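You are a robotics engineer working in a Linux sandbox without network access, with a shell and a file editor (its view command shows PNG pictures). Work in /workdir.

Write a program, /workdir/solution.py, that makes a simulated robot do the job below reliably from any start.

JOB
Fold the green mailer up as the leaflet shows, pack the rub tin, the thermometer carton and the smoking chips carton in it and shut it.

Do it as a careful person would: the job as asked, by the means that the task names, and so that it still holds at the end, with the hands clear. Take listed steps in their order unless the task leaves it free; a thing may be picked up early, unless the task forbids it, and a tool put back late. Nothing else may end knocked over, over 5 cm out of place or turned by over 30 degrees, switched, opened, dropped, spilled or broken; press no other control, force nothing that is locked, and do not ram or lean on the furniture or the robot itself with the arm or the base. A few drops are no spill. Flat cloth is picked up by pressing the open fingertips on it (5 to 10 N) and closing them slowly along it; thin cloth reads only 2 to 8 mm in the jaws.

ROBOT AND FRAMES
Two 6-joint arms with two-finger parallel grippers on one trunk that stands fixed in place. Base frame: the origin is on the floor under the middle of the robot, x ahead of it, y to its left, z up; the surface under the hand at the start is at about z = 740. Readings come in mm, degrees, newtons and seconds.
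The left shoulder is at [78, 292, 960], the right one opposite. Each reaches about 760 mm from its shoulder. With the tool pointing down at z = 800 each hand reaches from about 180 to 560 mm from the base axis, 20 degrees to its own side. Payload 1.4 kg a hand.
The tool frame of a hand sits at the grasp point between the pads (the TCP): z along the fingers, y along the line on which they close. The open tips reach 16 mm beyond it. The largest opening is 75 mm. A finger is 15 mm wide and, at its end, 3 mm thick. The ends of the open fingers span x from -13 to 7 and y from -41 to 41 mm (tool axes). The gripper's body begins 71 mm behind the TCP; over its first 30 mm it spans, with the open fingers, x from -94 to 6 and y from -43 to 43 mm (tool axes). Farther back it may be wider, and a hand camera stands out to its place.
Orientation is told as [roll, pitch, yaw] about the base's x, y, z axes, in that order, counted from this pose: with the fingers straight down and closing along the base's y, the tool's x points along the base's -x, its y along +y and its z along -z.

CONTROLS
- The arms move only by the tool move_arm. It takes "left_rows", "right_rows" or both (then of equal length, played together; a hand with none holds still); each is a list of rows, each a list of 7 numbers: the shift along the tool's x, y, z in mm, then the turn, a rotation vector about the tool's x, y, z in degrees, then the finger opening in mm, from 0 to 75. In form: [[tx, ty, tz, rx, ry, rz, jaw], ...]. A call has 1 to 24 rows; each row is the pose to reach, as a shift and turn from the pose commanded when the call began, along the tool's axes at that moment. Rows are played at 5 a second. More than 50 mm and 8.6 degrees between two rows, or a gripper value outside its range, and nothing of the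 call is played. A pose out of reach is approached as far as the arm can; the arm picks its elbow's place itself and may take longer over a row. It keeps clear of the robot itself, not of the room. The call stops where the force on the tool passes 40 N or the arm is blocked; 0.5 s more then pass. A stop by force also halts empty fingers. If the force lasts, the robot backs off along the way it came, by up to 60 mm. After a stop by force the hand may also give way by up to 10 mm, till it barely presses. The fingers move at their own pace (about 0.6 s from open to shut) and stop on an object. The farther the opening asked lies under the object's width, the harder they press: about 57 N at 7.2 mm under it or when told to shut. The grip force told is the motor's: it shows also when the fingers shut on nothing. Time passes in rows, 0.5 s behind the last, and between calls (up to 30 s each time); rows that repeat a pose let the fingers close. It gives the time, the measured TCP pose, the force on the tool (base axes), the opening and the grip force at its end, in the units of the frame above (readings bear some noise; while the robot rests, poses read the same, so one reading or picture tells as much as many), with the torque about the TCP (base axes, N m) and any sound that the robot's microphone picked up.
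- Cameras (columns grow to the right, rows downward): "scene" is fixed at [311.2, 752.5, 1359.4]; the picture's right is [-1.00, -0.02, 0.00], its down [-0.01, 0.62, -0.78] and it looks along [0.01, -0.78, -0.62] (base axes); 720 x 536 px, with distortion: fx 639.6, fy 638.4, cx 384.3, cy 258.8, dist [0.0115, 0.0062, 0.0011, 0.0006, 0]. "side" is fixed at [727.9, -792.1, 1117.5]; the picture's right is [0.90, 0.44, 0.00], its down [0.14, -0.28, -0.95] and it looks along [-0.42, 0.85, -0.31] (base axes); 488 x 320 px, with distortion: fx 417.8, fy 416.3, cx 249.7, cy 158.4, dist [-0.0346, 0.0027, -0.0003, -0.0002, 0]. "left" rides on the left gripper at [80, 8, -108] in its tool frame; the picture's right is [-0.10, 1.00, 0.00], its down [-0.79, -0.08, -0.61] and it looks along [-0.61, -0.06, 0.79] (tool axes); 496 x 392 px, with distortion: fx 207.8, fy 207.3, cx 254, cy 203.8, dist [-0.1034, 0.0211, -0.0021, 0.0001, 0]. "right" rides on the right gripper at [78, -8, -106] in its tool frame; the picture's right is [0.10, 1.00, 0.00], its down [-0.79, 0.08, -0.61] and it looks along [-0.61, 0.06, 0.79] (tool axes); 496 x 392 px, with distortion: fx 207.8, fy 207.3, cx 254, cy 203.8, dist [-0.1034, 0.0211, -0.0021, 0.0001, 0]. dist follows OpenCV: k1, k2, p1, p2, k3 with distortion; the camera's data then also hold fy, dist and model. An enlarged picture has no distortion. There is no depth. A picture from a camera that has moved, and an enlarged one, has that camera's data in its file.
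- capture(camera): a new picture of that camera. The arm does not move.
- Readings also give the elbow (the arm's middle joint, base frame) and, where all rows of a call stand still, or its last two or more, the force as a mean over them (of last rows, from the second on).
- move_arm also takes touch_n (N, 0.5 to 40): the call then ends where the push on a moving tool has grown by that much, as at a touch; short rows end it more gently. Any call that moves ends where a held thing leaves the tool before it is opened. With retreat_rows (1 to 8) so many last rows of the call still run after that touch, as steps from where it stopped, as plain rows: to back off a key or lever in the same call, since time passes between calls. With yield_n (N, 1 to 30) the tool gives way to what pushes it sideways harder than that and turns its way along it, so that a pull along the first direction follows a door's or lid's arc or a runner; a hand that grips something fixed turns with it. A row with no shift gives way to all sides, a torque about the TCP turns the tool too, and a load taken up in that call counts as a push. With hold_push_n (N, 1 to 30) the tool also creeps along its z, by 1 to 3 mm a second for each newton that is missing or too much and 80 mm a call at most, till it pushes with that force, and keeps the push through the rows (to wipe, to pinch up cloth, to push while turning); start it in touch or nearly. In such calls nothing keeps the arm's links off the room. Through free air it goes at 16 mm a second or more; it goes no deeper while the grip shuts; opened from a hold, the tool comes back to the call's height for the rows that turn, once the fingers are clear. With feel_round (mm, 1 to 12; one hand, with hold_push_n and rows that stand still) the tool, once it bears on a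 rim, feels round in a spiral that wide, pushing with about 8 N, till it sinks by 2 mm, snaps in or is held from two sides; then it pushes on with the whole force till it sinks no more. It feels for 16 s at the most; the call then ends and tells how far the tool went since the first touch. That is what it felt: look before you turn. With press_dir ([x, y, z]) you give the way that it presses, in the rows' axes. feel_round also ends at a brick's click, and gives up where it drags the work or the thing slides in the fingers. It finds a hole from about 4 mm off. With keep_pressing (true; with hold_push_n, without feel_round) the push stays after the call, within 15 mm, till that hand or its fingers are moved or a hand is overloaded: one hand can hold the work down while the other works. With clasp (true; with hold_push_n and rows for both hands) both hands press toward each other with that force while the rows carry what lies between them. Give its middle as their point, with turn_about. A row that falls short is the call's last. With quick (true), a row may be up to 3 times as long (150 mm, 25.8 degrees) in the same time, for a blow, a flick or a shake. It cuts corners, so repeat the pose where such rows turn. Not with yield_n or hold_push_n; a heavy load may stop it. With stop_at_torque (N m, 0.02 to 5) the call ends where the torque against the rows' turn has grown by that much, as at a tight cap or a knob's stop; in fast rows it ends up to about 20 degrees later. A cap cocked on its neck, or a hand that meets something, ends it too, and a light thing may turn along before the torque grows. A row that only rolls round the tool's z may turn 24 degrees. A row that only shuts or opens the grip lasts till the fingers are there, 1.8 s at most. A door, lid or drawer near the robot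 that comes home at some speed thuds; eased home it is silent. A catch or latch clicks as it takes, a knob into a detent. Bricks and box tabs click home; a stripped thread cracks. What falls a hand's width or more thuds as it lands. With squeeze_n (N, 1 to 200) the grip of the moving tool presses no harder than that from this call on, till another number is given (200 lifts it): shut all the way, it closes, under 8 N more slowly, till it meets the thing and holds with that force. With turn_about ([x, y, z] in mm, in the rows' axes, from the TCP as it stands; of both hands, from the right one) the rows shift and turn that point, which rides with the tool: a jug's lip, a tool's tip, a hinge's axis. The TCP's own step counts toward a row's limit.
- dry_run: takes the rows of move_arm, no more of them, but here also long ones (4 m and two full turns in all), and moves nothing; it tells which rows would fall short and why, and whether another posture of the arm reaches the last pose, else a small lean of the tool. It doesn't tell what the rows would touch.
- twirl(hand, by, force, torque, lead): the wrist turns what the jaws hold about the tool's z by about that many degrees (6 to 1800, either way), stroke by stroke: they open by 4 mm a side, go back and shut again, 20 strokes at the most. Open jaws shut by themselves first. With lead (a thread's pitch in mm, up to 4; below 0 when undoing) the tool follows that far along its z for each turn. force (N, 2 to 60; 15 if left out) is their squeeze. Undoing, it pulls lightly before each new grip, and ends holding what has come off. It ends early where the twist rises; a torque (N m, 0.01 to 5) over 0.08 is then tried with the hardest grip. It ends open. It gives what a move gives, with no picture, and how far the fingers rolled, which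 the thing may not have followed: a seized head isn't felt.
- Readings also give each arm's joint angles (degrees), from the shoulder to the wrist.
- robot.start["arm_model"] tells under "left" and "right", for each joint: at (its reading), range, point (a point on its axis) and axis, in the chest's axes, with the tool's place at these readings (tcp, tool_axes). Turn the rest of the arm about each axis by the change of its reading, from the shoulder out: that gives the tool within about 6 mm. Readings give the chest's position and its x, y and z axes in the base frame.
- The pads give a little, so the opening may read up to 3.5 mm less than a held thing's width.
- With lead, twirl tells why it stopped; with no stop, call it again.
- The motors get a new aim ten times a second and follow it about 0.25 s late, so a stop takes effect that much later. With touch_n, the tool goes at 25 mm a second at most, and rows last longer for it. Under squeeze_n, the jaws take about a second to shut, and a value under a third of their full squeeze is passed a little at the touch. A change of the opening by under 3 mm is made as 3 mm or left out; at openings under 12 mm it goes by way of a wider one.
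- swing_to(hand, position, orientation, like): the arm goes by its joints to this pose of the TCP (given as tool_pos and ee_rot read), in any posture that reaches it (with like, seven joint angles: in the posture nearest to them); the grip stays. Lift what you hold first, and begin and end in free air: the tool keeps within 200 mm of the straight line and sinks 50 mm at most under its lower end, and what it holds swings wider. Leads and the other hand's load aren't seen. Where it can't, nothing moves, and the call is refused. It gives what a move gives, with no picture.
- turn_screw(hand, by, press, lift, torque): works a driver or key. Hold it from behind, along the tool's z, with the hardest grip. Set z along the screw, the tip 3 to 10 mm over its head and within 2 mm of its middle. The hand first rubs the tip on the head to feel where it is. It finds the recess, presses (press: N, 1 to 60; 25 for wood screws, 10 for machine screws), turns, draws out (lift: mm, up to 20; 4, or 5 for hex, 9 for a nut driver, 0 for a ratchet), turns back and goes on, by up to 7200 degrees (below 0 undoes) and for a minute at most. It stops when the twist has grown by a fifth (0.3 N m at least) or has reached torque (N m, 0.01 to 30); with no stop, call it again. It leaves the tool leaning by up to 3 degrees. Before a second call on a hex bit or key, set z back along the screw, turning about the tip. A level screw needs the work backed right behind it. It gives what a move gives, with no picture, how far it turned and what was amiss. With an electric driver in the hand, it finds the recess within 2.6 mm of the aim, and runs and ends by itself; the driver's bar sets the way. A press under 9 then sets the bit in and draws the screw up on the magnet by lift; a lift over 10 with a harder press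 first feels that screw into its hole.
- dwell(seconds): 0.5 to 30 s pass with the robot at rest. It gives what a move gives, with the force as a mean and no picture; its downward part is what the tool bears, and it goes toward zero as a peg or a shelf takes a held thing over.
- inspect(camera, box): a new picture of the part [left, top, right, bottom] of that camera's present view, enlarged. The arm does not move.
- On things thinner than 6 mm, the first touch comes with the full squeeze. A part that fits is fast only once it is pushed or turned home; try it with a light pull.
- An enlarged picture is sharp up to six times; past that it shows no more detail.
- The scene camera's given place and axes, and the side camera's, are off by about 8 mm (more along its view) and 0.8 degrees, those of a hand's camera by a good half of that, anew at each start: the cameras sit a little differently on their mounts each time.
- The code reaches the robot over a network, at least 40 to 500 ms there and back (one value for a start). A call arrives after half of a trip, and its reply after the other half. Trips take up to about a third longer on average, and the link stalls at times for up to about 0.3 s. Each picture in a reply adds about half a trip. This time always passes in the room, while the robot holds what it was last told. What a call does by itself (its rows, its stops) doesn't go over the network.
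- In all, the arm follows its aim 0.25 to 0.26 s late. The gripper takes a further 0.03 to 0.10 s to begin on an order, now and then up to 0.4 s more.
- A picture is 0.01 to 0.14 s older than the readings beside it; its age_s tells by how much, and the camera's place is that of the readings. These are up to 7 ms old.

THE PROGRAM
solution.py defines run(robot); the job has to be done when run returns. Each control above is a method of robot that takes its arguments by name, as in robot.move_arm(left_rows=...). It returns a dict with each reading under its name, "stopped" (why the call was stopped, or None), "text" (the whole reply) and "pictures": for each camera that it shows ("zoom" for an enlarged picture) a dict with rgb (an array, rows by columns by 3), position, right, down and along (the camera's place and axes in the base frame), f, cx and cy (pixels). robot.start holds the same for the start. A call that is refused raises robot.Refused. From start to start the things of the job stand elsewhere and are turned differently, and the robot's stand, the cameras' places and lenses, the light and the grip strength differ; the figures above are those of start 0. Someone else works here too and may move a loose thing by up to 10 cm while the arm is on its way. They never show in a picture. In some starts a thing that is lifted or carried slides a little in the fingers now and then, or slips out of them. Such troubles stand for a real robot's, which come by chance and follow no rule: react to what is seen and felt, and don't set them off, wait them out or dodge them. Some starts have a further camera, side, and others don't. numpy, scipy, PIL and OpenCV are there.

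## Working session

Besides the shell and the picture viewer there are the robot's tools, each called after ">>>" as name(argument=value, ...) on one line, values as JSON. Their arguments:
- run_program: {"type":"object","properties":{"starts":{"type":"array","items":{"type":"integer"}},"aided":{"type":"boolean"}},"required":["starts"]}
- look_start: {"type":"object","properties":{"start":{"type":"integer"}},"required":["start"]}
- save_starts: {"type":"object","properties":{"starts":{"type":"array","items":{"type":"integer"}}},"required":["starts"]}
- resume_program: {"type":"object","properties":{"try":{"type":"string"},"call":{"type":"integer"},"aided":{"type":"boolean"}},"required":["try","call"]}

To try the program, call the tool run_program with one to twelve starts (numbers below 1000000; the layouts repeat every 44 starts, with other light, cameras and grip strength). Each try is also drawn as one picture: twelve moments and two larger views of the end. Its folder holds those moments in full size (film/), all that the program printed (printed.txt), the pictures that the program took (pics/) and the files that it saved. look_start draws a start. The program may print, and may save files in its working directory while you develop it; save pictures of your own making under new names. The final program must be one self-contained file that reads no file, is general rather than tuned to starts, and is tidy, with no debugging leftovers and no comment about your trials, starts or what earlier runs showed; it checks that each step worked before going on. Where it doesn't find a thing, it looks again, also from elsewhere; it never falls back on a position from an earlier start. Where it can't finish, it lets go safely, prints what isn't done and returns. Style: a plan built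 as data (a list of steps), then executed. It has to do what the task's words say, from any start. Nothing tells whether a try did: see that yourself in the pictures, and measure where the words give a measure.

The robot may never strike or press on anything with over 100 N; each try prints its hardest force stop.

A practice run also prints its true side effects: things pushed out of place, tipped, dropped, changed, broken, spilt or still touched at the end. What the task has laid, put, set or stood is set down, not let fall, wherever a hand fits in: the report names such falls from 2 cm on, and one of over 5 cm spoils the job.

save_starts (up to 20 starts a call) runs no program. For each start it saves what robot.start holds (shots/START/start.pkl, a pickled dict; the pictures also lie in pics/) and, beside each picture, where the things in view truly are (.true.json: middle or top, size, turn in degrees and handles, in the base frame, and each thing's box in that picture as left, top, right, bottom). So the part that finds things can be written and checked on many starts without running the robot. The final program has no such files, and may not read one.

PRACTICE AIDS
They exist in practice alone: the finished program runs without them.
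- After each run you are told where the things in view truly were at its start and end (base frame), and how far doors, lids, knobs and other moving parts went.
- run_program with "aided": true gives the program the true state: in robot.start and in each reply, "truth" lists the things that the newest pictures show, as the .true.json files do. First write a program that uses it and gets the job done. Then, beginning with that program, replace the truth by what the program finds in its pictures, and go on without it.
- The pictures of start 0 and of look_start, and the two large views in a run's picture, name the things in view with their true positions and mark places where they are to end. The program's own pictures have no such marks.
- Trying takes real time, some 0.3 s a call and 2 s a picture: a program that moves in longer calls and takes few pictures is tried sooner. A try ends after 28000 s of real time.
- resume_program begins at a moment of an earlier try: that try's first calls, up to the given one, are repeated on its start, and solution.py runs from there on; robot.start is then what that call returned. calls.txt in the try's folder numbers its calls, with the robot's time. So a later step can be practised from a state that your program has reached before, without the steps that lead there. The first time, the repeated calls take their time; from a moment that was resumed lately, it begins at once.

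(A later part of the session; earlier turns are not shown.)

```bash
    """The holding hand tips the box, so that this hand's fingers can slide under the flat side."""
    holder = OTHER[hand]
    edge = np.array([-93.0 * HANDS[holder], 0, 0])
    level = replace(rig.now(holder), T=rig.goal[holder].T)

    def tipped(angle):
        return replace(level, T=turned(rot("y", -angle * HANDS[holder]), edge) @ level.T)

    def flat_hand(x, z):
        return placed([x, 0, z], leaning(-60, 0, 90))

    rig.go(holder, [level, tipped(4.5), tipped(9)], step=8)
    rig.as_right(hand, [flat_hand(275, 90), flat_hand(265, 12)], jaw=0, squeeze_n=40, hold=1)
    #D trace(rig, "tipped", hand)
    rig.as_right(hand, flat_hand(220, 9), step=15, hold=1)
    held = replace(level, at=apply(inv(level.T), edge + [0, held_y, 0]))
    rig.go(holder, [tipped(4.5), level, held.pressing(14)], step=8, hold=1)


def roll_side(rig, hand):
    """Raises a side's outer wall and rolls its inner wall over the ears, till the tab sits in its slot."""
    holder = OTHER[hand]
    outer, ridge, inner = (f"{hand}_{part}" for part in ("outer", "ridge", "inner"))
    done = {outer: 90, ridge: 82, inner: 98}
    half_done = [{outer: 45, ridge: 10, inner: 10}, {outer: 50, ridge: 45, inner: 45}, {outer: 70, ridge: 60, inner: 50}]

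    def is_rolled(*cameras):
        rig.look(*cameras, guesses=[{}, done, dict.fromkeys(done, 0), *half_done],
                 front=4, back=4, lid=3, **dict.fromkeys(done, 8))
        return abs(rig.angles[outer] - 90) < 8 and rig.angles[ridge] + rig.angles[inner] > 150

    park(rig, *HANDS)
    if is_rolled(*HANDS):
        rig.angles.update(done)
        return
    first = rig.angles.get(f"{holder}_outer", 0) < 45
    if first:
        clamp_back_ear(rig, holder)
    else:
        clamp_front(rig, holder, 14)
    rig.look(hand, slack=(6, 3), front=2, back=2, **dict.fromkeys(done, 2))
    get_under_side(rig, hand, 45 if first else -50)
    for start, end in ((1, 12), (13, 21), (22, 30)):
        rig.as_right(hand, [rolling(third / 3) for third in range(start, end + 1)], step=14, hold=1)
        #D trace(rig, f"roll {end // 3}", hand)
    over = rolling(10).pressing(0).opened(None)
    rig.as_right(hand, over, jaw=0, squeeze_n=8, hold=3)
    rig.as_right(hand, over.pressing(8), step=5, hold=1)
    #D trace(rig, "squeezed", hand)
    rig.as_right(hand, over, jaw=40, hold=2)
    rig.as_right(hand, over.moved(0, -30, 90))
    park(rig, hand)
    unclamp(rig, holder)
    if not is_rolled(*HANDS):
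        raise Trouble(f"the {hand} side did not lock")
    rig.angles.update(done)


E
cat > g_lid.py <<'E'
# ---------------------------------------------------------------- the lid

ACROSS_FLAP = np.array([[0, 0, -1.0], [-1, 0, 0], [0, 1, 0]])  # fingers in a panel's plane, from its right


def on_flap(angles, flap, x, y, slant, back_off=0.0):
    """The fingers on both faces of a flap, reaching in from the right at a slant."""
    F = frames(angles)[flap]
    R = F[:3, :3] @ rot("z", slant) @ ACROSS_FLAP
    return placed(apply(F, [x, y, 1.5]) - back_off * R[:, 2], R)


def look_at_lid(rig, guesses=({},), **free):
    park(rig, *HANDS)
    rig.look(*HANDS, *rig.fixed, guesses=guesses, slack=(12, 4), **{"back": 2, "lid": 4, "tuck": 4, **free})


def bend_tuck(rig):
    """Gives the lid's front flap a first bend. Bent more, it would no longer hold the lid shut."""
    look_at_lid(rig, ({}, {"tuck": 36}), tuck=8)
    if rig.angles["tuck"] > 24:
        return
    centre_box(rig)
    angles = dict(rig.angles)

    def at(tuck, newtons=0.0, back_off=0.0):
        bent = {**angles, "tuck": tuck, "lid": angles["lid"] + np.interp(tuck, [0, 60], [0, -2])}
        return replace(on_flap(bent, "tuck", 48, 262.2, 45, back_off), force=newtons * np.array([0, 0.35, -1]))

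    start = angles["tuck"]
    rig.as_right("left", [at(start, back_off=70), at(start)], jaw=40, hold=1)
    rig.as_right("left", at(start), jaw=0, squeeze_n=25, hold=3)
    rig.as_right("left", [at(a, np.interp(a, [0, 15], [2, 5])) for a in np.linspace(start, 82, 12)], hold=1)
    #D trace(rig, "bent", "left")
    rig.as_right("left", [at(a, np.interp(a, [42, 82], [0, 5])) for a in np.linspace(82, 42, 7)])
    rig.as_right("left", at(42), jaw=40, hold=2)
    rig.as_right("left", at(42, back_off=65))
    rig.angles["tuck"] = 38
    look_at_lid(rig, ({}, {"tuck": 10}), tuck=8)
    if rig.angles["tuck"] < 24:
        raise Trouble("the lid's flap did not take the bend")


WINGS = [f"{hand}_wing" for hand in HANDS]


def astride_wing(angles, wing, push=0.0, gap=0.0):
    """One finger on the wing's outer face; the other comes up behind the lid as the wing folds over."""
    point, normal = on_panel({**angles, "right_wing": wing}, "right_wing", 125, 168)
    point = point - (1.5 + gap) * normal
    lid = frames(angles)["lid"]
    height = apply(inv(lid), point)[2]
    jaw = np.clip(height + np.interp(wing, [90, 120, 170], [12, 3, -2]), 7, 58) if wing >= 90 else 56
    R = lid[:3, :3] @ rot("x", -90) @ aimed(180, 78, 180)
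    way = placed(point, R, np.array([0.5, -np.sign(R[1, 1]) * (jaw / 2 + 1.6), 17]))
    return replace(way, force=np.array([-push, 0, -0.3 * push]), jaw=jaw)


def start_wings(rig):
    """Bends both of the lid's wings forward at once, so that the box stays where it is."""
    look_at_lid(rig, ({}, dict.fromkeys(WINGS, 45)), **dict.fromkeys(WINGS, 8))
    if min(rig.angles[wing] for wing in WINGS) > 28:
        return
    centre_box(rig)
    angles = dict(rig.angles)

    def at(share, back_off=0.0):
        """Each hand, this share of the way from its wing's present angle to 94 degrees."""
        return {hand: for_hand(hand, on_flap({**angles, "right_wing": angles[wing] * (1 - share) + 94 * share},
                                             "right_wing", 122, 176, 20, back_off))
                for hand, wing in zip(HANDS, WINGS)}

    def through(shares, newtons):
        rig.move(**{hand: [at(share)[hand].pressing(newtons) for share in shares] for hand in HANDS}, hold=1)

    rig.move(**at(0, 60), jaw=40)
    rig.move(**at(0), hold=1)
    rig.move(**at(0), jaw=0, squeeze_n=20, hold=3)
    through(np.linspace(0, 1, 14), 1)
    #D trace(rig, "bent", *HANDS)
    through(np.linspace(1, 0.5, 7), 0)
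    rig.move(**at(0.5), jaw=30, hold=2)
    rig.move(**at(0.5, 50))
    rig.angles.update(dict.fromkeys(WINGS, 45))
    look_at_lid(rig, ({}, *({wing: 0} for wing in WINGS)), **dict.fromkeys(WINGS, 8))
    if min(rig.angles[wing] for wing in WINGS) < 28:
        raise Trouble("a wing did not take the bend")


def finish_wings(rig):
    """Squeezes both wings over onto the lid; they spring back to a right angle."""
    for seconds in (3, 15, 30, None):
        look_at_lid(rig, ({}, dict.fromkeys(WINGS, 45), dict.fromkeys(WINGS, 85)), **dict.fromkeys(WINGS, 8))
        start = min(rig.angles[wing] for wing in WINGS)
        if start > 82:
            return
        if seconds is None:
            raise Trouble("the wings do not stay in")
        centre_box(rig)
        rig.both(astride_wing(rig.angles, start).moved(45, 0, 14), hold=3)
        rig.look(*HANDS, lid=4, **dict.fromkeys(WINGS, 6))
        angles = dict(rig.angles)
        rig.both(astride_wing(angles, start, gap=6), squeeze_n=15, hold=1)
        for first, last in ((start, 90), (90, 130), (130, 165)):
            rig.both([astride_wing(angles, a, np.interp(a, [46, 90, 130, 150, 170], [0, 2.8, 3.5, 3, 0]))
                      for a in np.linspace(first, last, 6)], step=10, hold=2)
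        rig.wait(seconds)
        #D trace(rig, "wings", *HANDS)
        rig.both([astride_wing(angles, a) for a in np.linspace(160, 90, 6)]
                 + [astride_wing(angles, 90).moved(70, 0, 21)], step=15)
        rig.angles.update(dict.fromkeys(WINGS, 88))


def on_tuck(angles, lid, tuck, lean, jaw):
    """The front finger on the flap's outer face, with the rear finger behind the lid."""
    point = on_panel({**angles, "lid": lid, "tuck": tuck}, "tuck", 0, 269.2)[0]
    R = leaning(-35, lean, 180)
    side = -np.sign(R[1, 1]) * (jaw / 2 + np.interp(lid + tuck, [70, 130], [2, 0]))
    return placed(point, R, np.array([5, side, 17.5])).opened(jaw)


def over_corner(angles, lid, depth, jaw):
    """The rear finger flat on the lid, this far from the flap's crease; the front finger holds the flap in."""
    point = on_panel({**angles, "lid": lid}, "lid", 0, 222.2 - depth)[0]
    R = leaning(-35, lid, 180)
    return placed(point, R, np.array([5, np.sign(R[1, 1]) * (jaw / 2 + 0.3), 17.5])).opened(jaw)


def on_lid(angles, lid):
    """A fingertip of the left hand on the lid."""
    point = on_panel({**angles, "lid": lid}, "lid", -48, 192.2)[0]
    return placed(point + 2.5 * UP, leaning(25, 10, 0), TIP + 1.5 * UP)


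def take_lid(rig):
    """Wedges the lid's corner between the right fingers, the flap bent in. Gives the depth of the grip."""
    angles = dict(rig.angles)
    lid, tuck = angles["lid"], angles["tuck"]
    near = on_tuck(angles, lid, tuck - 12, 16, 72)
    rig.go("right", [near.moved(110, 0, 35), near.moved(0, 3, 25), near], squeeze_n=15, hold=1)
    # stage: lid, flap, the hand's lean, push, its direction, opening
    keys = [(0, lid, tuck, 16, 0, -30, 72), (1, lid + 4, tuck + 15, 14, 2, -22, 72),
            (2, lid + 6, max(80, tuck + 20), 10, 3, -4, 68), (3, lid + 6, 104, 6, 3, 2, 60)]
    ways = []
    for stage in np.linspace(0, 3, 10):
        lid_now, tuck_now, lean, push, direction, jaw = keyed(stage, keys)
        c, s = cs(direction)
        ways.append(replace(on_tuck(angles, lid_now, tuck_now, lean, jaw), force=push * np.array([0, s, -c])))
    rig.go("right", ways, step=10, hold=2)
    #D trace(rig, "push", "right")
    depth = 16.5
    rig.go("right", over_corner(angles, lid + 7, depth - 4, 52).pressing(3), step=5)
    for _ in range(4):
        way = over_corner(angles, lid + 7, depth, 45).pressing(3)
        rig.go("right", way, step=4, hold=2)
        _, y, z = apply(rig.now("right").T, way.at)
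        lack = 22.5 - (99.7 - np.hypot(y - 51.5, z - 72.5))
        if abs(lack) < 1.5:
            break
        depth += np.clip(lack, -6, 6)
    rig.go("right", over_corner(angles, lid + 7, depth, 41).pressing(3), hold=2)
    #D trace(rig, f"wedge {depth:.0f}", "right")
    rig.angles.update(lid=lid + 7, tuck=120)
    return depth


def shut_lid(rig):
    """Turns the lid down with its flap held in, and presses it home with the other hand."""
    look_at_lid(rig, tuck=8, **dict.fromkeys(WINGS, 5))
    centre_box(rig)
    depth = take_lid(rig)
    rig.look("left", *rig.fixed, lid=5, tuck=8)
    for first, last in ((rig.angles["lid"], 33), (33, 55)):
        rig.go("right", [over_corner(rig.angles, a, depth, 41).pressing(np.interp(a, [10, 25], [3, 4]))
                         for a in np.linspace(first, last, 6)], step=8, hold=2)
        #D trace(rig, f"turn {last}", "right")
    rig.angles["lid"] = 60
    rig.look("left", *rig.fixed, slack=(10, 3), lid=6, tuck=8)
    angles, lid = dict(rig.angles), rig.angles["lid"]
    rig.go("left", [on_lid(angles, lid).moved(0, 0, 45), on_lid(angles, lid).moved(0, 0, 6)], jaw=0, hold=1)
    rig.go("left", on_lid(angles, max(lid, 61)).pressing(4), step=4, hold=2)
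    #D trace(rig, "second", "left")
    off = -2 * frames(angles)["lid"][:3, 2]
    rig.go("right", [over_corner(angles, lid, d, jaw).moved(*off) for d, jaw in ((14, 44), (4, 46), (-12, 46))],
           step=8, hold=1)
    #D trace(rig, "let go", "left")
    rig.go("right", over_corner(angles, lid, -12, 50).moved(60, -30, 50))
    park(rig, "right")
    for angle, newtons in ((75, 4), (86, 5), (90, 10)):
        rig.go("left", on_lid(angles, angle).pressing(newtons), step=6, hold=1)
    #D trace(rig, "pressed", "left")
    rig.wait(25)
    lift(rig, "left", up=90)
    rig.angles.update(lid=90, tuck=90)
    look_at_lid(rig, ({}, {"lid": 75}, {"lid": 55, "tuck": 70}), lid=8)
    if rig.angles["lid"] < 85:
        raise Trouble("the lid does not stay shut")


E
cd /workdir; python3 - <<'E'
s=open('p/h_plan.py').read()
s=s.replace('''    Step("find the things", survey),
''','''    Step("find the things", survey),
    Step("bring the blank before the robot", slide, (315,)),
    Step("start the back wall", start_back_wall),
    Step("slide the blank on", slide, (245,)),
    Step("start the front wall", start_front_wall),
    Step("stand the back wall up", set_wall, ("back", overbend_back, 15)),
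    Step("slide the blank to the working place", slide, (0,)),
    Step("stand the front wall up", set_wall, ("front", overbend_front, 21)),
    Step("fold the right ears in", fold_ears, ("right",)),
    Step("fold the left ears in", fold_ears, ("left",)),
    Step("roll the right side over", roll_side, ("right",)),
    Step("roll the left side over", roll_side, ("left",)),
    Step("bend the lid's flap", bend_tuck),
    Step("start the lid's wings", start_wings),
    Step("fold the lid's wings", finish_wings),
    Step("shut the lid", shut_lid),
''')
open('p/h_plan.py','w').write(s)
E
cat > loc2.py <<'E'
# local replica run of the real program: loc2.py "x=430,y=0,yaw=-90,free=800,fw=..."|SNAP first last [seed=N] [key=val sim params] ; snapshots loc/sK.pkl
import sys,time,re,glob; from sim import *
import sim as simmod
def setup(start,seed=None,quiet=False,extra=None,**P):
    os.chdir('/workdir/loc'); G={'__name__':'__main__'}
    src=re.sub(r'(?m)^( *)#D ?',r'\1',''.join(open(f).read() for f in sorted(glob.glob('/workdir/p/[a-h]_*.py'))))+open('/workdir/p/z_dev.py').read()+(open('/workdir/'+extra).read() if extra else '')
    open('/tmp/prog.py','w').write(src); exec(compile(src,'/tmp/prog.py','exec'),G); Rig,SHORT=G['Rig'],G['SHORT']; rig=Rig.__new__(Rig); sim=Sim(**P); rng=np.random.default_rng(seed); noise=seed is not None
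    if '=' in start:
        A=eval('dict('+start+')'); B=G['on_table'](A.pop('x',430),A.pop('y',0),A.pop('yaw',-90)); free=A.pop('free',800); items=A.pop('items',{})
        cmd={h:G['placed']([330,230*SG[h],990],G['aimed'](0,0,0)).T for h in SG}; jaw={h:75. for h in SG}; sim.place(B,A,cmd,jaw,{n:v for n,v in zip(ITEMS,items)}); sim.run(1.); sim.touched()
        rig.__dict__.update(sag={h:np.zeros(6) for h in SG},drift={h:np.zeros(3) for h in SG},fixed={'scene':0},command=dict(cmd),jaw=jaw,goal={},box=B,angles={n:np.ravel(A[s])[0] for n,s in SHORT.items() if s in A},things={},packed=[],free_to=free,clicks=0)
        for n,v in zip(ITEMS,items): rig.things[n]=G['on_table'](*v)
    else:
        st,b=pickle.load(open(f'/workdir/loc/{start}.pkl','rb')); sim.load(b); rig.__dict__.update(st); rig.goal={h:G['Way'](**w) for h,w in st['goal'].items()}
    sim.start=rig.reply=sim.reply(); rig.robot=G['Spy'](sim); sim.lines=[]
    MUTE=r'[LR](tip|mid).\|(fw|base|.iw|.ow|l|tf|bw|.[fb]e|.lw|.wt|rub|thermometer|smoking)$|[fb]e\|.(ow|wt|iw)|base\||thermometer\|sm|smoking\|[rt]|rub\|smok|[bf]w\|.[iow][wt]|.[io]w\|.[ilow][wt]|^l\|.lw|fw\|tf'
    def log(*a):
        l=re.sub(r'\[ +','[',re.sub(r'(?<=\S)  +',' ',' '.join(map(str,a)))); c=sim.touched(MUTE); l+=(' <'+c+'>' if c else ''); sim.lines.append(l)
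        if not quiet and (not l.startswith('  look') or c): print(l[:220])
    def look(s,*cams,pivot=None,slack=None,guesses=None,**free):
        B=sim.body('base'); s.box=G['on_table'](*(B[:2,3]+noise*rng.normal(size=2)*1.2),np.degrees(np.arctan2(B[1,0],B[0,0]))+noise*rng.normal()*.5); A=sim.angles()
        s.angles={**s.angles,**{n:A[SHORT[n]]+noise*rng.normal()*1.5 for n in free}}; s.reply=sim.reply()
    def begin(rig,step):
        k=G['PLAN'].index(step); st={n:v for n,v in rig.__dict__.items() if n not in('robot','reply','goal')}; st['goal']={h:dict(w.__dict__) for h,w in rig.goal.items()}
        if seed is None: pickle.dump((st,sim.dump()),open(f'/workdir/loc/s{k}.pkl','wb'))
        log(f'## {k} {step.name} t={sim.d.time:.0f}',G['tell']())
    def item(n): T=sim.body(n); return T@pose([0,0,-8],np.eye(3))
    def overlook(rig,names): G['raise_hands'](rig,*SG); rig.things.update({n:item(n) for n in names})
    G.update(log=log,begin=begin,sim=sim,overlook=overlook,look_at_thing=lambda rig,hand,n,floor=740: item(n)); Rig.look=look
    return sim,G,rig
def play(sim,G,rig,first,last):
    for step in G['PLAN'][first:last+1]:
        step.tries=1
        if G['carry_out'](rig,step) is not None: return False
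    if last+1<len(G['PLAN']): G['begin'](rig,G['PLAN'][last+1])
    G['log']('END',G['tell'](every=True)); return True
if __name__=='__main__':
    sim,G,rig=setup(sys.argv[1],**{a.split('=')[0]:eval(a.split('=',1)[1]) for a in sys.argv[4:]}); t=time.time()
    play(sim,G,rig,int(sys.argv[2]),int(sys.argv[3])); print('real',round(time.time()-t),'sim',round(sim.d.time))
    if sim.film: sim.sheet()
E
python3 loc2.py "x=240,y=-60,yaw=-110,free=620" 3 17
```

```text
## 3 bring the blank before the robot t=1 {x=240 y=-60 yaw=-110}
  slid 9/9 l -217,-5,3 e -7,2,-2 F 3,2,7 w0 r -10,162,3 e 1,1,-2 F 5,-3,7 w0 {x=304 y=-2 yaw=-93}
## 4 start the back wall t=14 {}
  pinch 24 r 110,39,-2 e 2,-8,-7 F -2,2,29 w71 {bw=24 l=-2} <Rtip-|table:18>
  pinch 51 r 111,36,-6 e 3,-10,-11 F -1,1,30 w69 {bw=52}
  swung r 50,-31,174 e 2,9,0 F 0,3,0 w-0 {tilt=4 bw=116 l=7 low=2 liw=2}
## 5 slide the blank on t=75 {tilt=0 bw=50 l=0 low=-0}
  slid 7/7 l -189,69,4 e 0,5,-1 F 0,-4,7 w-0 r 181,83,3 e 0,3,-2 F 1,-5,7 w0 {x=377 y=0 yaw=-90 bw=47}
## 6 start the front wall t=89 {}
  pinch 24 r 107,-45,-2 e -1,1,-7 F 0,-1,29 w71 {fw=25} <Rtip+|table:16>
  pinch 39 r 106,-41,-5 e -2,6,-10 F 1,-2,30 w70 {fw=41}
## 7 stand the back wall up t=125 {fw=15}
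  swung r 50,-60,155 e 2,9,1 F 1,3,0 w-0 {bw=124 l=7}
  bear 15 3 r 48,-47,11 e 11,-21,-22 F -4,5,6 w0 {x=374 fw=10 bw=173 l=3 rbe=-26 lbe=-27}
## 8 slide the blank to the working place t=174 {bw=96 l=1 rbe=-8 lbe=-8} <Rplate|l:.8 Rplate|rlw:1>
  slid 5/5 l -184,65,3 e 1,11,-2 F -1,-5,6 w0 r 183,68,3 e -1,10,-2 F 1,-5,6 w-0 {x=438 fw=14 bw=44 l=107 rbe=-5 rlw=6 lbe=-5 llw=6} <Rplate|rlw:17 Lplate|llw:17>
## 9 stand the front wall up t=186 {bw=95 l=55 rlw=1 llw=1} <Rplate|rlw:2 Lplate|llw:2>
  bear 21 3 r 22,-29,-5 e 6,-4,0 F 2,1,25 w-0 {x=511 y=12 yaw=-74 fw=0 bw=69 l=105 tf=4 lbe=-8} <Rplate|tf:5 Rroot-|tf:4>
  bear 23 12 r -5,4,-10 e 3,-11,-5 F 1,-2,27 w-0 {x=509 y=14 fw=179 bw=71 l=49 tf=-1 rfe=-30 lfe=-30} <Rroot-|tf:4 Rplate|tf:4 Rwrist|tf:.6 Rlink4|tf:1>
  TROUBLE the right arm does not reach [523. -174. 907.] {x=507 fw=83 bw=85 l=51 rfe=-10 lfe=-10} <Rlink4|tf:.6 Rplate|tf:1>
real 47 sim 282
```

```bash
cd /workdir && ls && wc -l p/*.py && cat p/a_geom.py p/b_model.py
```

```text
__pycache__
box.start
build.py
check.py
empty.state
env.py
exp
fit1.pkl
grid.py
lg.sh
lgb.sh
lgs.sh
loc
loc.py
loc2.py
mk.sh
mkx.sh
mock.py
p
penv.py
pics
plan.py
press_fit.pkl
runs
shots
sim.py
solution.py
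src
start0
t1.py
tmp1.py
tmp10.py
tmp11.py
tmp2.py
tmp3.py
tmp4.py
tmp5.py
tmp6.py
tmp7.py
tmp8.py
tmp9.py
topview.py
util.py
v
  162 p/a_geom.py
  106 p/b_model.py
  329 p/c_vision.py
  275 p/d_rig.py
   94 p/e_setup.py
  489 p/f_fold.py
  199 p/g_lid.py
   57 p/h_plan.py
   64 p/z_dev.py
 1775 total
"""Folds a flat green mailer into a box, packs three small things in it and shuts it.

Lengths are in mm, angles in degrees and forces in N. Most poses are given in the box's frame: its
origin lies on the table under the middle of the box's bottom, X runs along the front wall to the
right and Y from the front wall to the lid. Motions are written for the right hand and mirrored
for the left one.
"""
from dataclasses import dataclass, field, replace
from typing import Callable, Optional

import cv2
import numpy as np
from scipy import ndimage
from scipy.optimize import least_squares
from scipy.spatial import cKDTree
from scipy.spatial.transform import Rotation

TABLE = 740.0
HANDS = {"left": 1, "right": -1}
OTHER = {"left": "right", "right": "left"}


class Trouble(Exception):
    """A step did not go as it should."""


# ---------------------------------------------------------------- geometry

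DOWN = np.diag([-1.0, 1.0, -1.0])
AXES = dict(zip("xyz", np.eye(3)))


def cs(angle):
    return np.cos(np.radians(angle)), np.sin(np.radians(angle))


def rot(axis, angle):
    x, y, z = AXES[axis] if isinstance(axis, str) else axis
    cross = np.array([[0, -z, y], [z, 0, -x], [-y, x, 0]])
    c, s = cs(angle)
    return np.eye(3) + s * cross + (1 - c) * cross @ cross


def rotvec(R):
    return np.degrees(Rotation.from_matrix(R).as_rotvec())


def pose(position, R):
    T = np.eye(4)
    T[:3, :3], T[:3, 3] = R, position
    return T


def twist(x):
    return pose(x[:3], Rotation.from_rotvec(np.radians(x[3:6])).as_matrix())


def inv(T):
    return pose(-T[:3, 3] @ T[:3, :3], T[:3, :3].T)


def apply(T, points):
    return np.asarray(points, float) @ T[:3, :3].T + T[:3, 3]


def shifted(T, by):
    return pose(T[:3, 3] + by, T[:3, :3])


def turned(R, about):
    """The turn R about a point."""
    return pose(about - R @ about, R)


def between(A, B, t):
    turn = twist(np.r_[0, 0, 0, t * rotvec(A[:3, :3].T @ B[:3, :3])])
    return pose(A[:3, 3] * (1 - t) + B[:3, 3] * t, A[:3, :3] @ turn[:3, :3])


def apart(A, B):
    """Distance and angle between two poses."""
    return np.linalg.norm(A[:3, 3] - B[:3, 3]), np.linalg.norm(rotvec(A[:3, :3].T @ B[:3, :3]))


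def on_table(x, y, yaw):
    return pose([x, y, TABLE], rot("z", yaw))


def yaw_of(T):
    return np.degrees(np.arctan2(T[1, 0], T[0, 0]))


def wrapped(angle, period=360):
    return (angle + period / 2) % period - period / 2


def keyed(t, keys):
    """The columns of a table of key values, read at t in its first column."""
    keys = np.array(keys, float)
    return [np.interp(t, keys[:, 0], column) for column in keys.T[1:]]


# ---------------------------------------------------------------- the arms

LIMITS = np.array([[-148, 173], [-88, 118], [2, 175], [-88, 88], [2, 178], [-118, 118]], float)
STRAIGHT = np.array([0, 0, 90, 90, 90, 0.0])
STIFFNESS = np.array([75, 75, 75, 12, 10, 9.0])  # N m per radian
USUAL_SAG = np.array([0, -2, 1, -2, 0, 0.0])  # true joint angles less their readings


def chain(hand, q):
    """The tool's pose at the joint angles q, and a point and the axis of each joint."""
    s = HANDS[hand]
    points = np.array([[60, 300 * s, 919], [80, 300 * s, 960], [80, 300 * s, 1224],
                       [325, 300 * s, 1284], [325, 300 * s, 1210], [325, 300 * s, 1210]], float)
    axes = np.array([[0, 0, -s], [0, 1, 0], [0, 1, 0], [0, 1, 0], [s, 0, 0], [0, 0, s]], float)
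    T, joints = np.eye(4), []
    for point, axis, angle in zip(points, axes, q - STRAIGHT):
        joints.append((apply(T, point), T[:3, :3] @ axis))
        T = T @ turned(rot(axis, angle), point)
    return T @ pose([281, 300 * s, 1043.7], DOWN), joints


def forward(hand, q):
    return chain(hand, q)[0]


def inverse(hand, T):
    """The joint angles for a pose of the tool, or None if it is too far away."""
    s = HANDS[hand]
    wrist = apply(T, [-44, 0, -166.3]) - [60, 300 * s, 960]
    heading = np.degrees(np.arctan2(wrist[1], wrist[0]))
    out, across, up = T[:3, 2] @ rot("z", heading)
    pitch = np.degrees(np.arctan2(up, out))
    target = np.array([np.hypot(*wrist[:2]) - 20, wrist[2]]) - 74 * np.array(cs(pitch))
    upper, lower, span = 264, np.hypot(245, 60), np.linalg.norm(target)
    cosine = (upper ** 2 + span ** 2 - lower ** 2) / (2 * upper * span)
    if abs(cosine) > 1:
        return None
    first = np.degrees(np.arctan2(target[1], target[0]) + np.arccos(cosine))
    rest = target - upper * np.array(cs(first))
    second = np.degrees(np.arctan2(rest[1], rest[0]) - np.arctan2(60, 245))
    q = np.array([-s * heading, 90 - first, first - second, wrapped(second - pitch),
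                  90 + s * np.degrees(np.arcsin(across)), 0.0])
    q[5] = -s * yaw_of(inv(forward(hand, q)) @ T)
    return q


def joint_room(q):
    """How far the joint nearest to its limit is from it."""
    return -99.0 if q is None else min((q - LIMITS[:, 0]).min(), (LIMITS[:, 1] - q).min())


def read_pose(reply, hand):
    roll, pitch, yaw = reply[hand + "_ee_rot"]
    return pose(reply[hand + "_tool_pos"], rot("z", yaw) @ rot("y", pitch) @ rot("x", roll) @ DOWN)


def read_joints(reply, hand):
    return np.array(reply[hand + "_joint angles"], float)[[0, 1, 3, 4, 5, 6]]


# ---------------------------------------------------------------- the mailer and the things

def mirrored_outline(points):
    return [(-x, y) for x, y in points[::-1]]


def both_halves(points):
    return points + mirrored_outline(points)


@dataclass
class Panel:
    parent: Optional[str]
    hinge: tuple  # a point on the crease, in the flat blank
    outward: tuple  # the way from the crease into the panel
    outline: list


def make_panels():
    tuck = [(77.7, 222.2), (77.2, 268.4), (75.7, 276), (71.4, 282.7), (65, 287), (57.3, 288.6)]
    panels = {
        "bottom": Panel(None, (), (), both_halves([(93.2, -51.5), (93.2, 51.5)])),
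        "front": Panel("bottom", (0, -51.5), (0, -1), both_halves([(90, -123), (90, -51.5)])),
        "back": Panel("bottom", (0, 51.5), (0, 1), both_halves([(90, 51.5), (90, 122.5)])),
        "lid": Panel("back", (0, 122.5), (0, 1), both_halves([(82, 122.5), (82, 222.2)])),
        "tuck": Panel("lid", (0, 222.2), (0, 1), both_halves(tuck)),
    }
    ear = [(90, 55.1), (133.8, 55.1), (137.5, 59), (137.5, 105.5), (112.6, 119.6), (90, 121.3)]
    wing = [(82, 125.2), (96.7, 128.4), (110.4, 134.8), (127.8, 148.7), (144.2, 168.8),
            (144.2, 194.8), (82, 217.3)]
    for side, s in (("right", 1), ("left", -1)):
        for name, parent, outline in (
                ("front_ear", "front", [(x, -y) for x, y in ear[::-1]]),
                ("back_ear", "back", ear),
                ("wing", "lid", wing),
                ("outer", "bottom", [(93.2, -53), (164.3, -53), (164.3, 53), (93.2, 53)]),
                ("ridge", side + "_outer", [(164.3, -49.2), (171.2, -49), (171.2, 49), (164.3, 49.2)]),
                ("inner", side + "_ridge", [(171.2, -49), (240.5, -45.9), (240.5, 45.9), (171.2, 49)])):
            panels[f"{side}_{name}"] = Panel(parent, (s * outline[0][0], 0), (s, 0),
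                                             outline if s > 0 else mirrored_outline(outline))
    return panels


PANELS = make_panels()
BLANK = np.array(both_halves([
    (0.1, -112.6), (4, -113.4), (7.4, -115.6), (9.7, -119), (10.5, -123), (91, -123), (91, -121.3),
    (112.6, -119.6), (137.5, -105.5), (137.5, -59), (133.8, -55.1), (133.8, -53), (165.4, -53),
    (165.4, -49.2), (240.5, -45.9), (240.5, 45.9), (165.4, 49.2), (165.4, 53), (133.8, 53),
    (133.8, 55.1), (137.5, 59), (137.5, 105.5), (112.6, 119.6), (91, 121.3), (91, 123.7),
    (82.8, 123.7), (82.8, 125.4), (96.7, 128.4), (110.4, 134.8), (127.8, 148.7), (144.2, 168.8),
    (144.2, 194.8), (83, 217), (83, 223.7), (77.8, 223.7), (77.2, 268.4), (75.7, 276),
    (71.4, 282.7), (65, 287), (57.3, 288.6)]))
BLANK_RIM = np.c_[BLANK, np.zeros(len(BLANK))]
BLANK_MIDDLE = np.array([0, 48.0, 0])  # of the smallest circle round the blank


def frames(angles):
    """For each panel, the motion that takes it from the flat blank to its folded place."""
    out = {}
    for name, panel in PANELS.items():
        if panel.parent is None:
            out[name] = np.eye(4)
        else:
            fold = rot((panel.outward[1], -panel.outward[0], 0), angles.get(name, 0))
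            out[name] = out[panel.parent] @ turned(fold, np.r_[panel.hinge, 1.5])
    return out


def on_panel(angles, name, x, y, z=0.0):
    """Where a point of the flat blank is at these angles, and its panel's inward normal."""
    F = frames(angles)[name]
    return apply(F, [x, y, z]), F[:3, 2]


def along_outline(outline, step):
    """Evenly spread points of an outline, with their outward normals."""
    points, normals = [], []
    for a, b in zip(outline, np.roll(outline, -1, 0)):
        length = np.linalg.norm(b - a)
        count = max(1, round(length / step))
        points += [a + (b - a) * (i + 0.5) / count for i in range(count)]
        normals += [np.array([b[1] - a[1], a[0] - b[0]]) / length] * count
    return np.array(points), np.array(normals)


@dataclass
class Thing:
    size: tuple
    hue: float
    hue_spread: float

    def corners(self):
        """Of the thing in its own frame, which lies under its middle with x along it."""
        length, width, height = self.size
        return np.array([[x * length / 2, y * width / 2, z * height]
                         for z in (0, 1) for x, y in ((-1, -1), (1, -1), (1, 1), (-1, 1))])


# In the order of packing: the narrowest goes lowest, where the fingers have least room.
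THINGS = {
    "thermometer carton": Thing((125, 42, 16), hue=215, hue_spread=22),
    "smoking chips carton": Thing((105, 54, 16), hue=45, hue_spread=12),
    "rub tin": Thing((95, 56, 16), hue=2, hue_spread=13),
}
```

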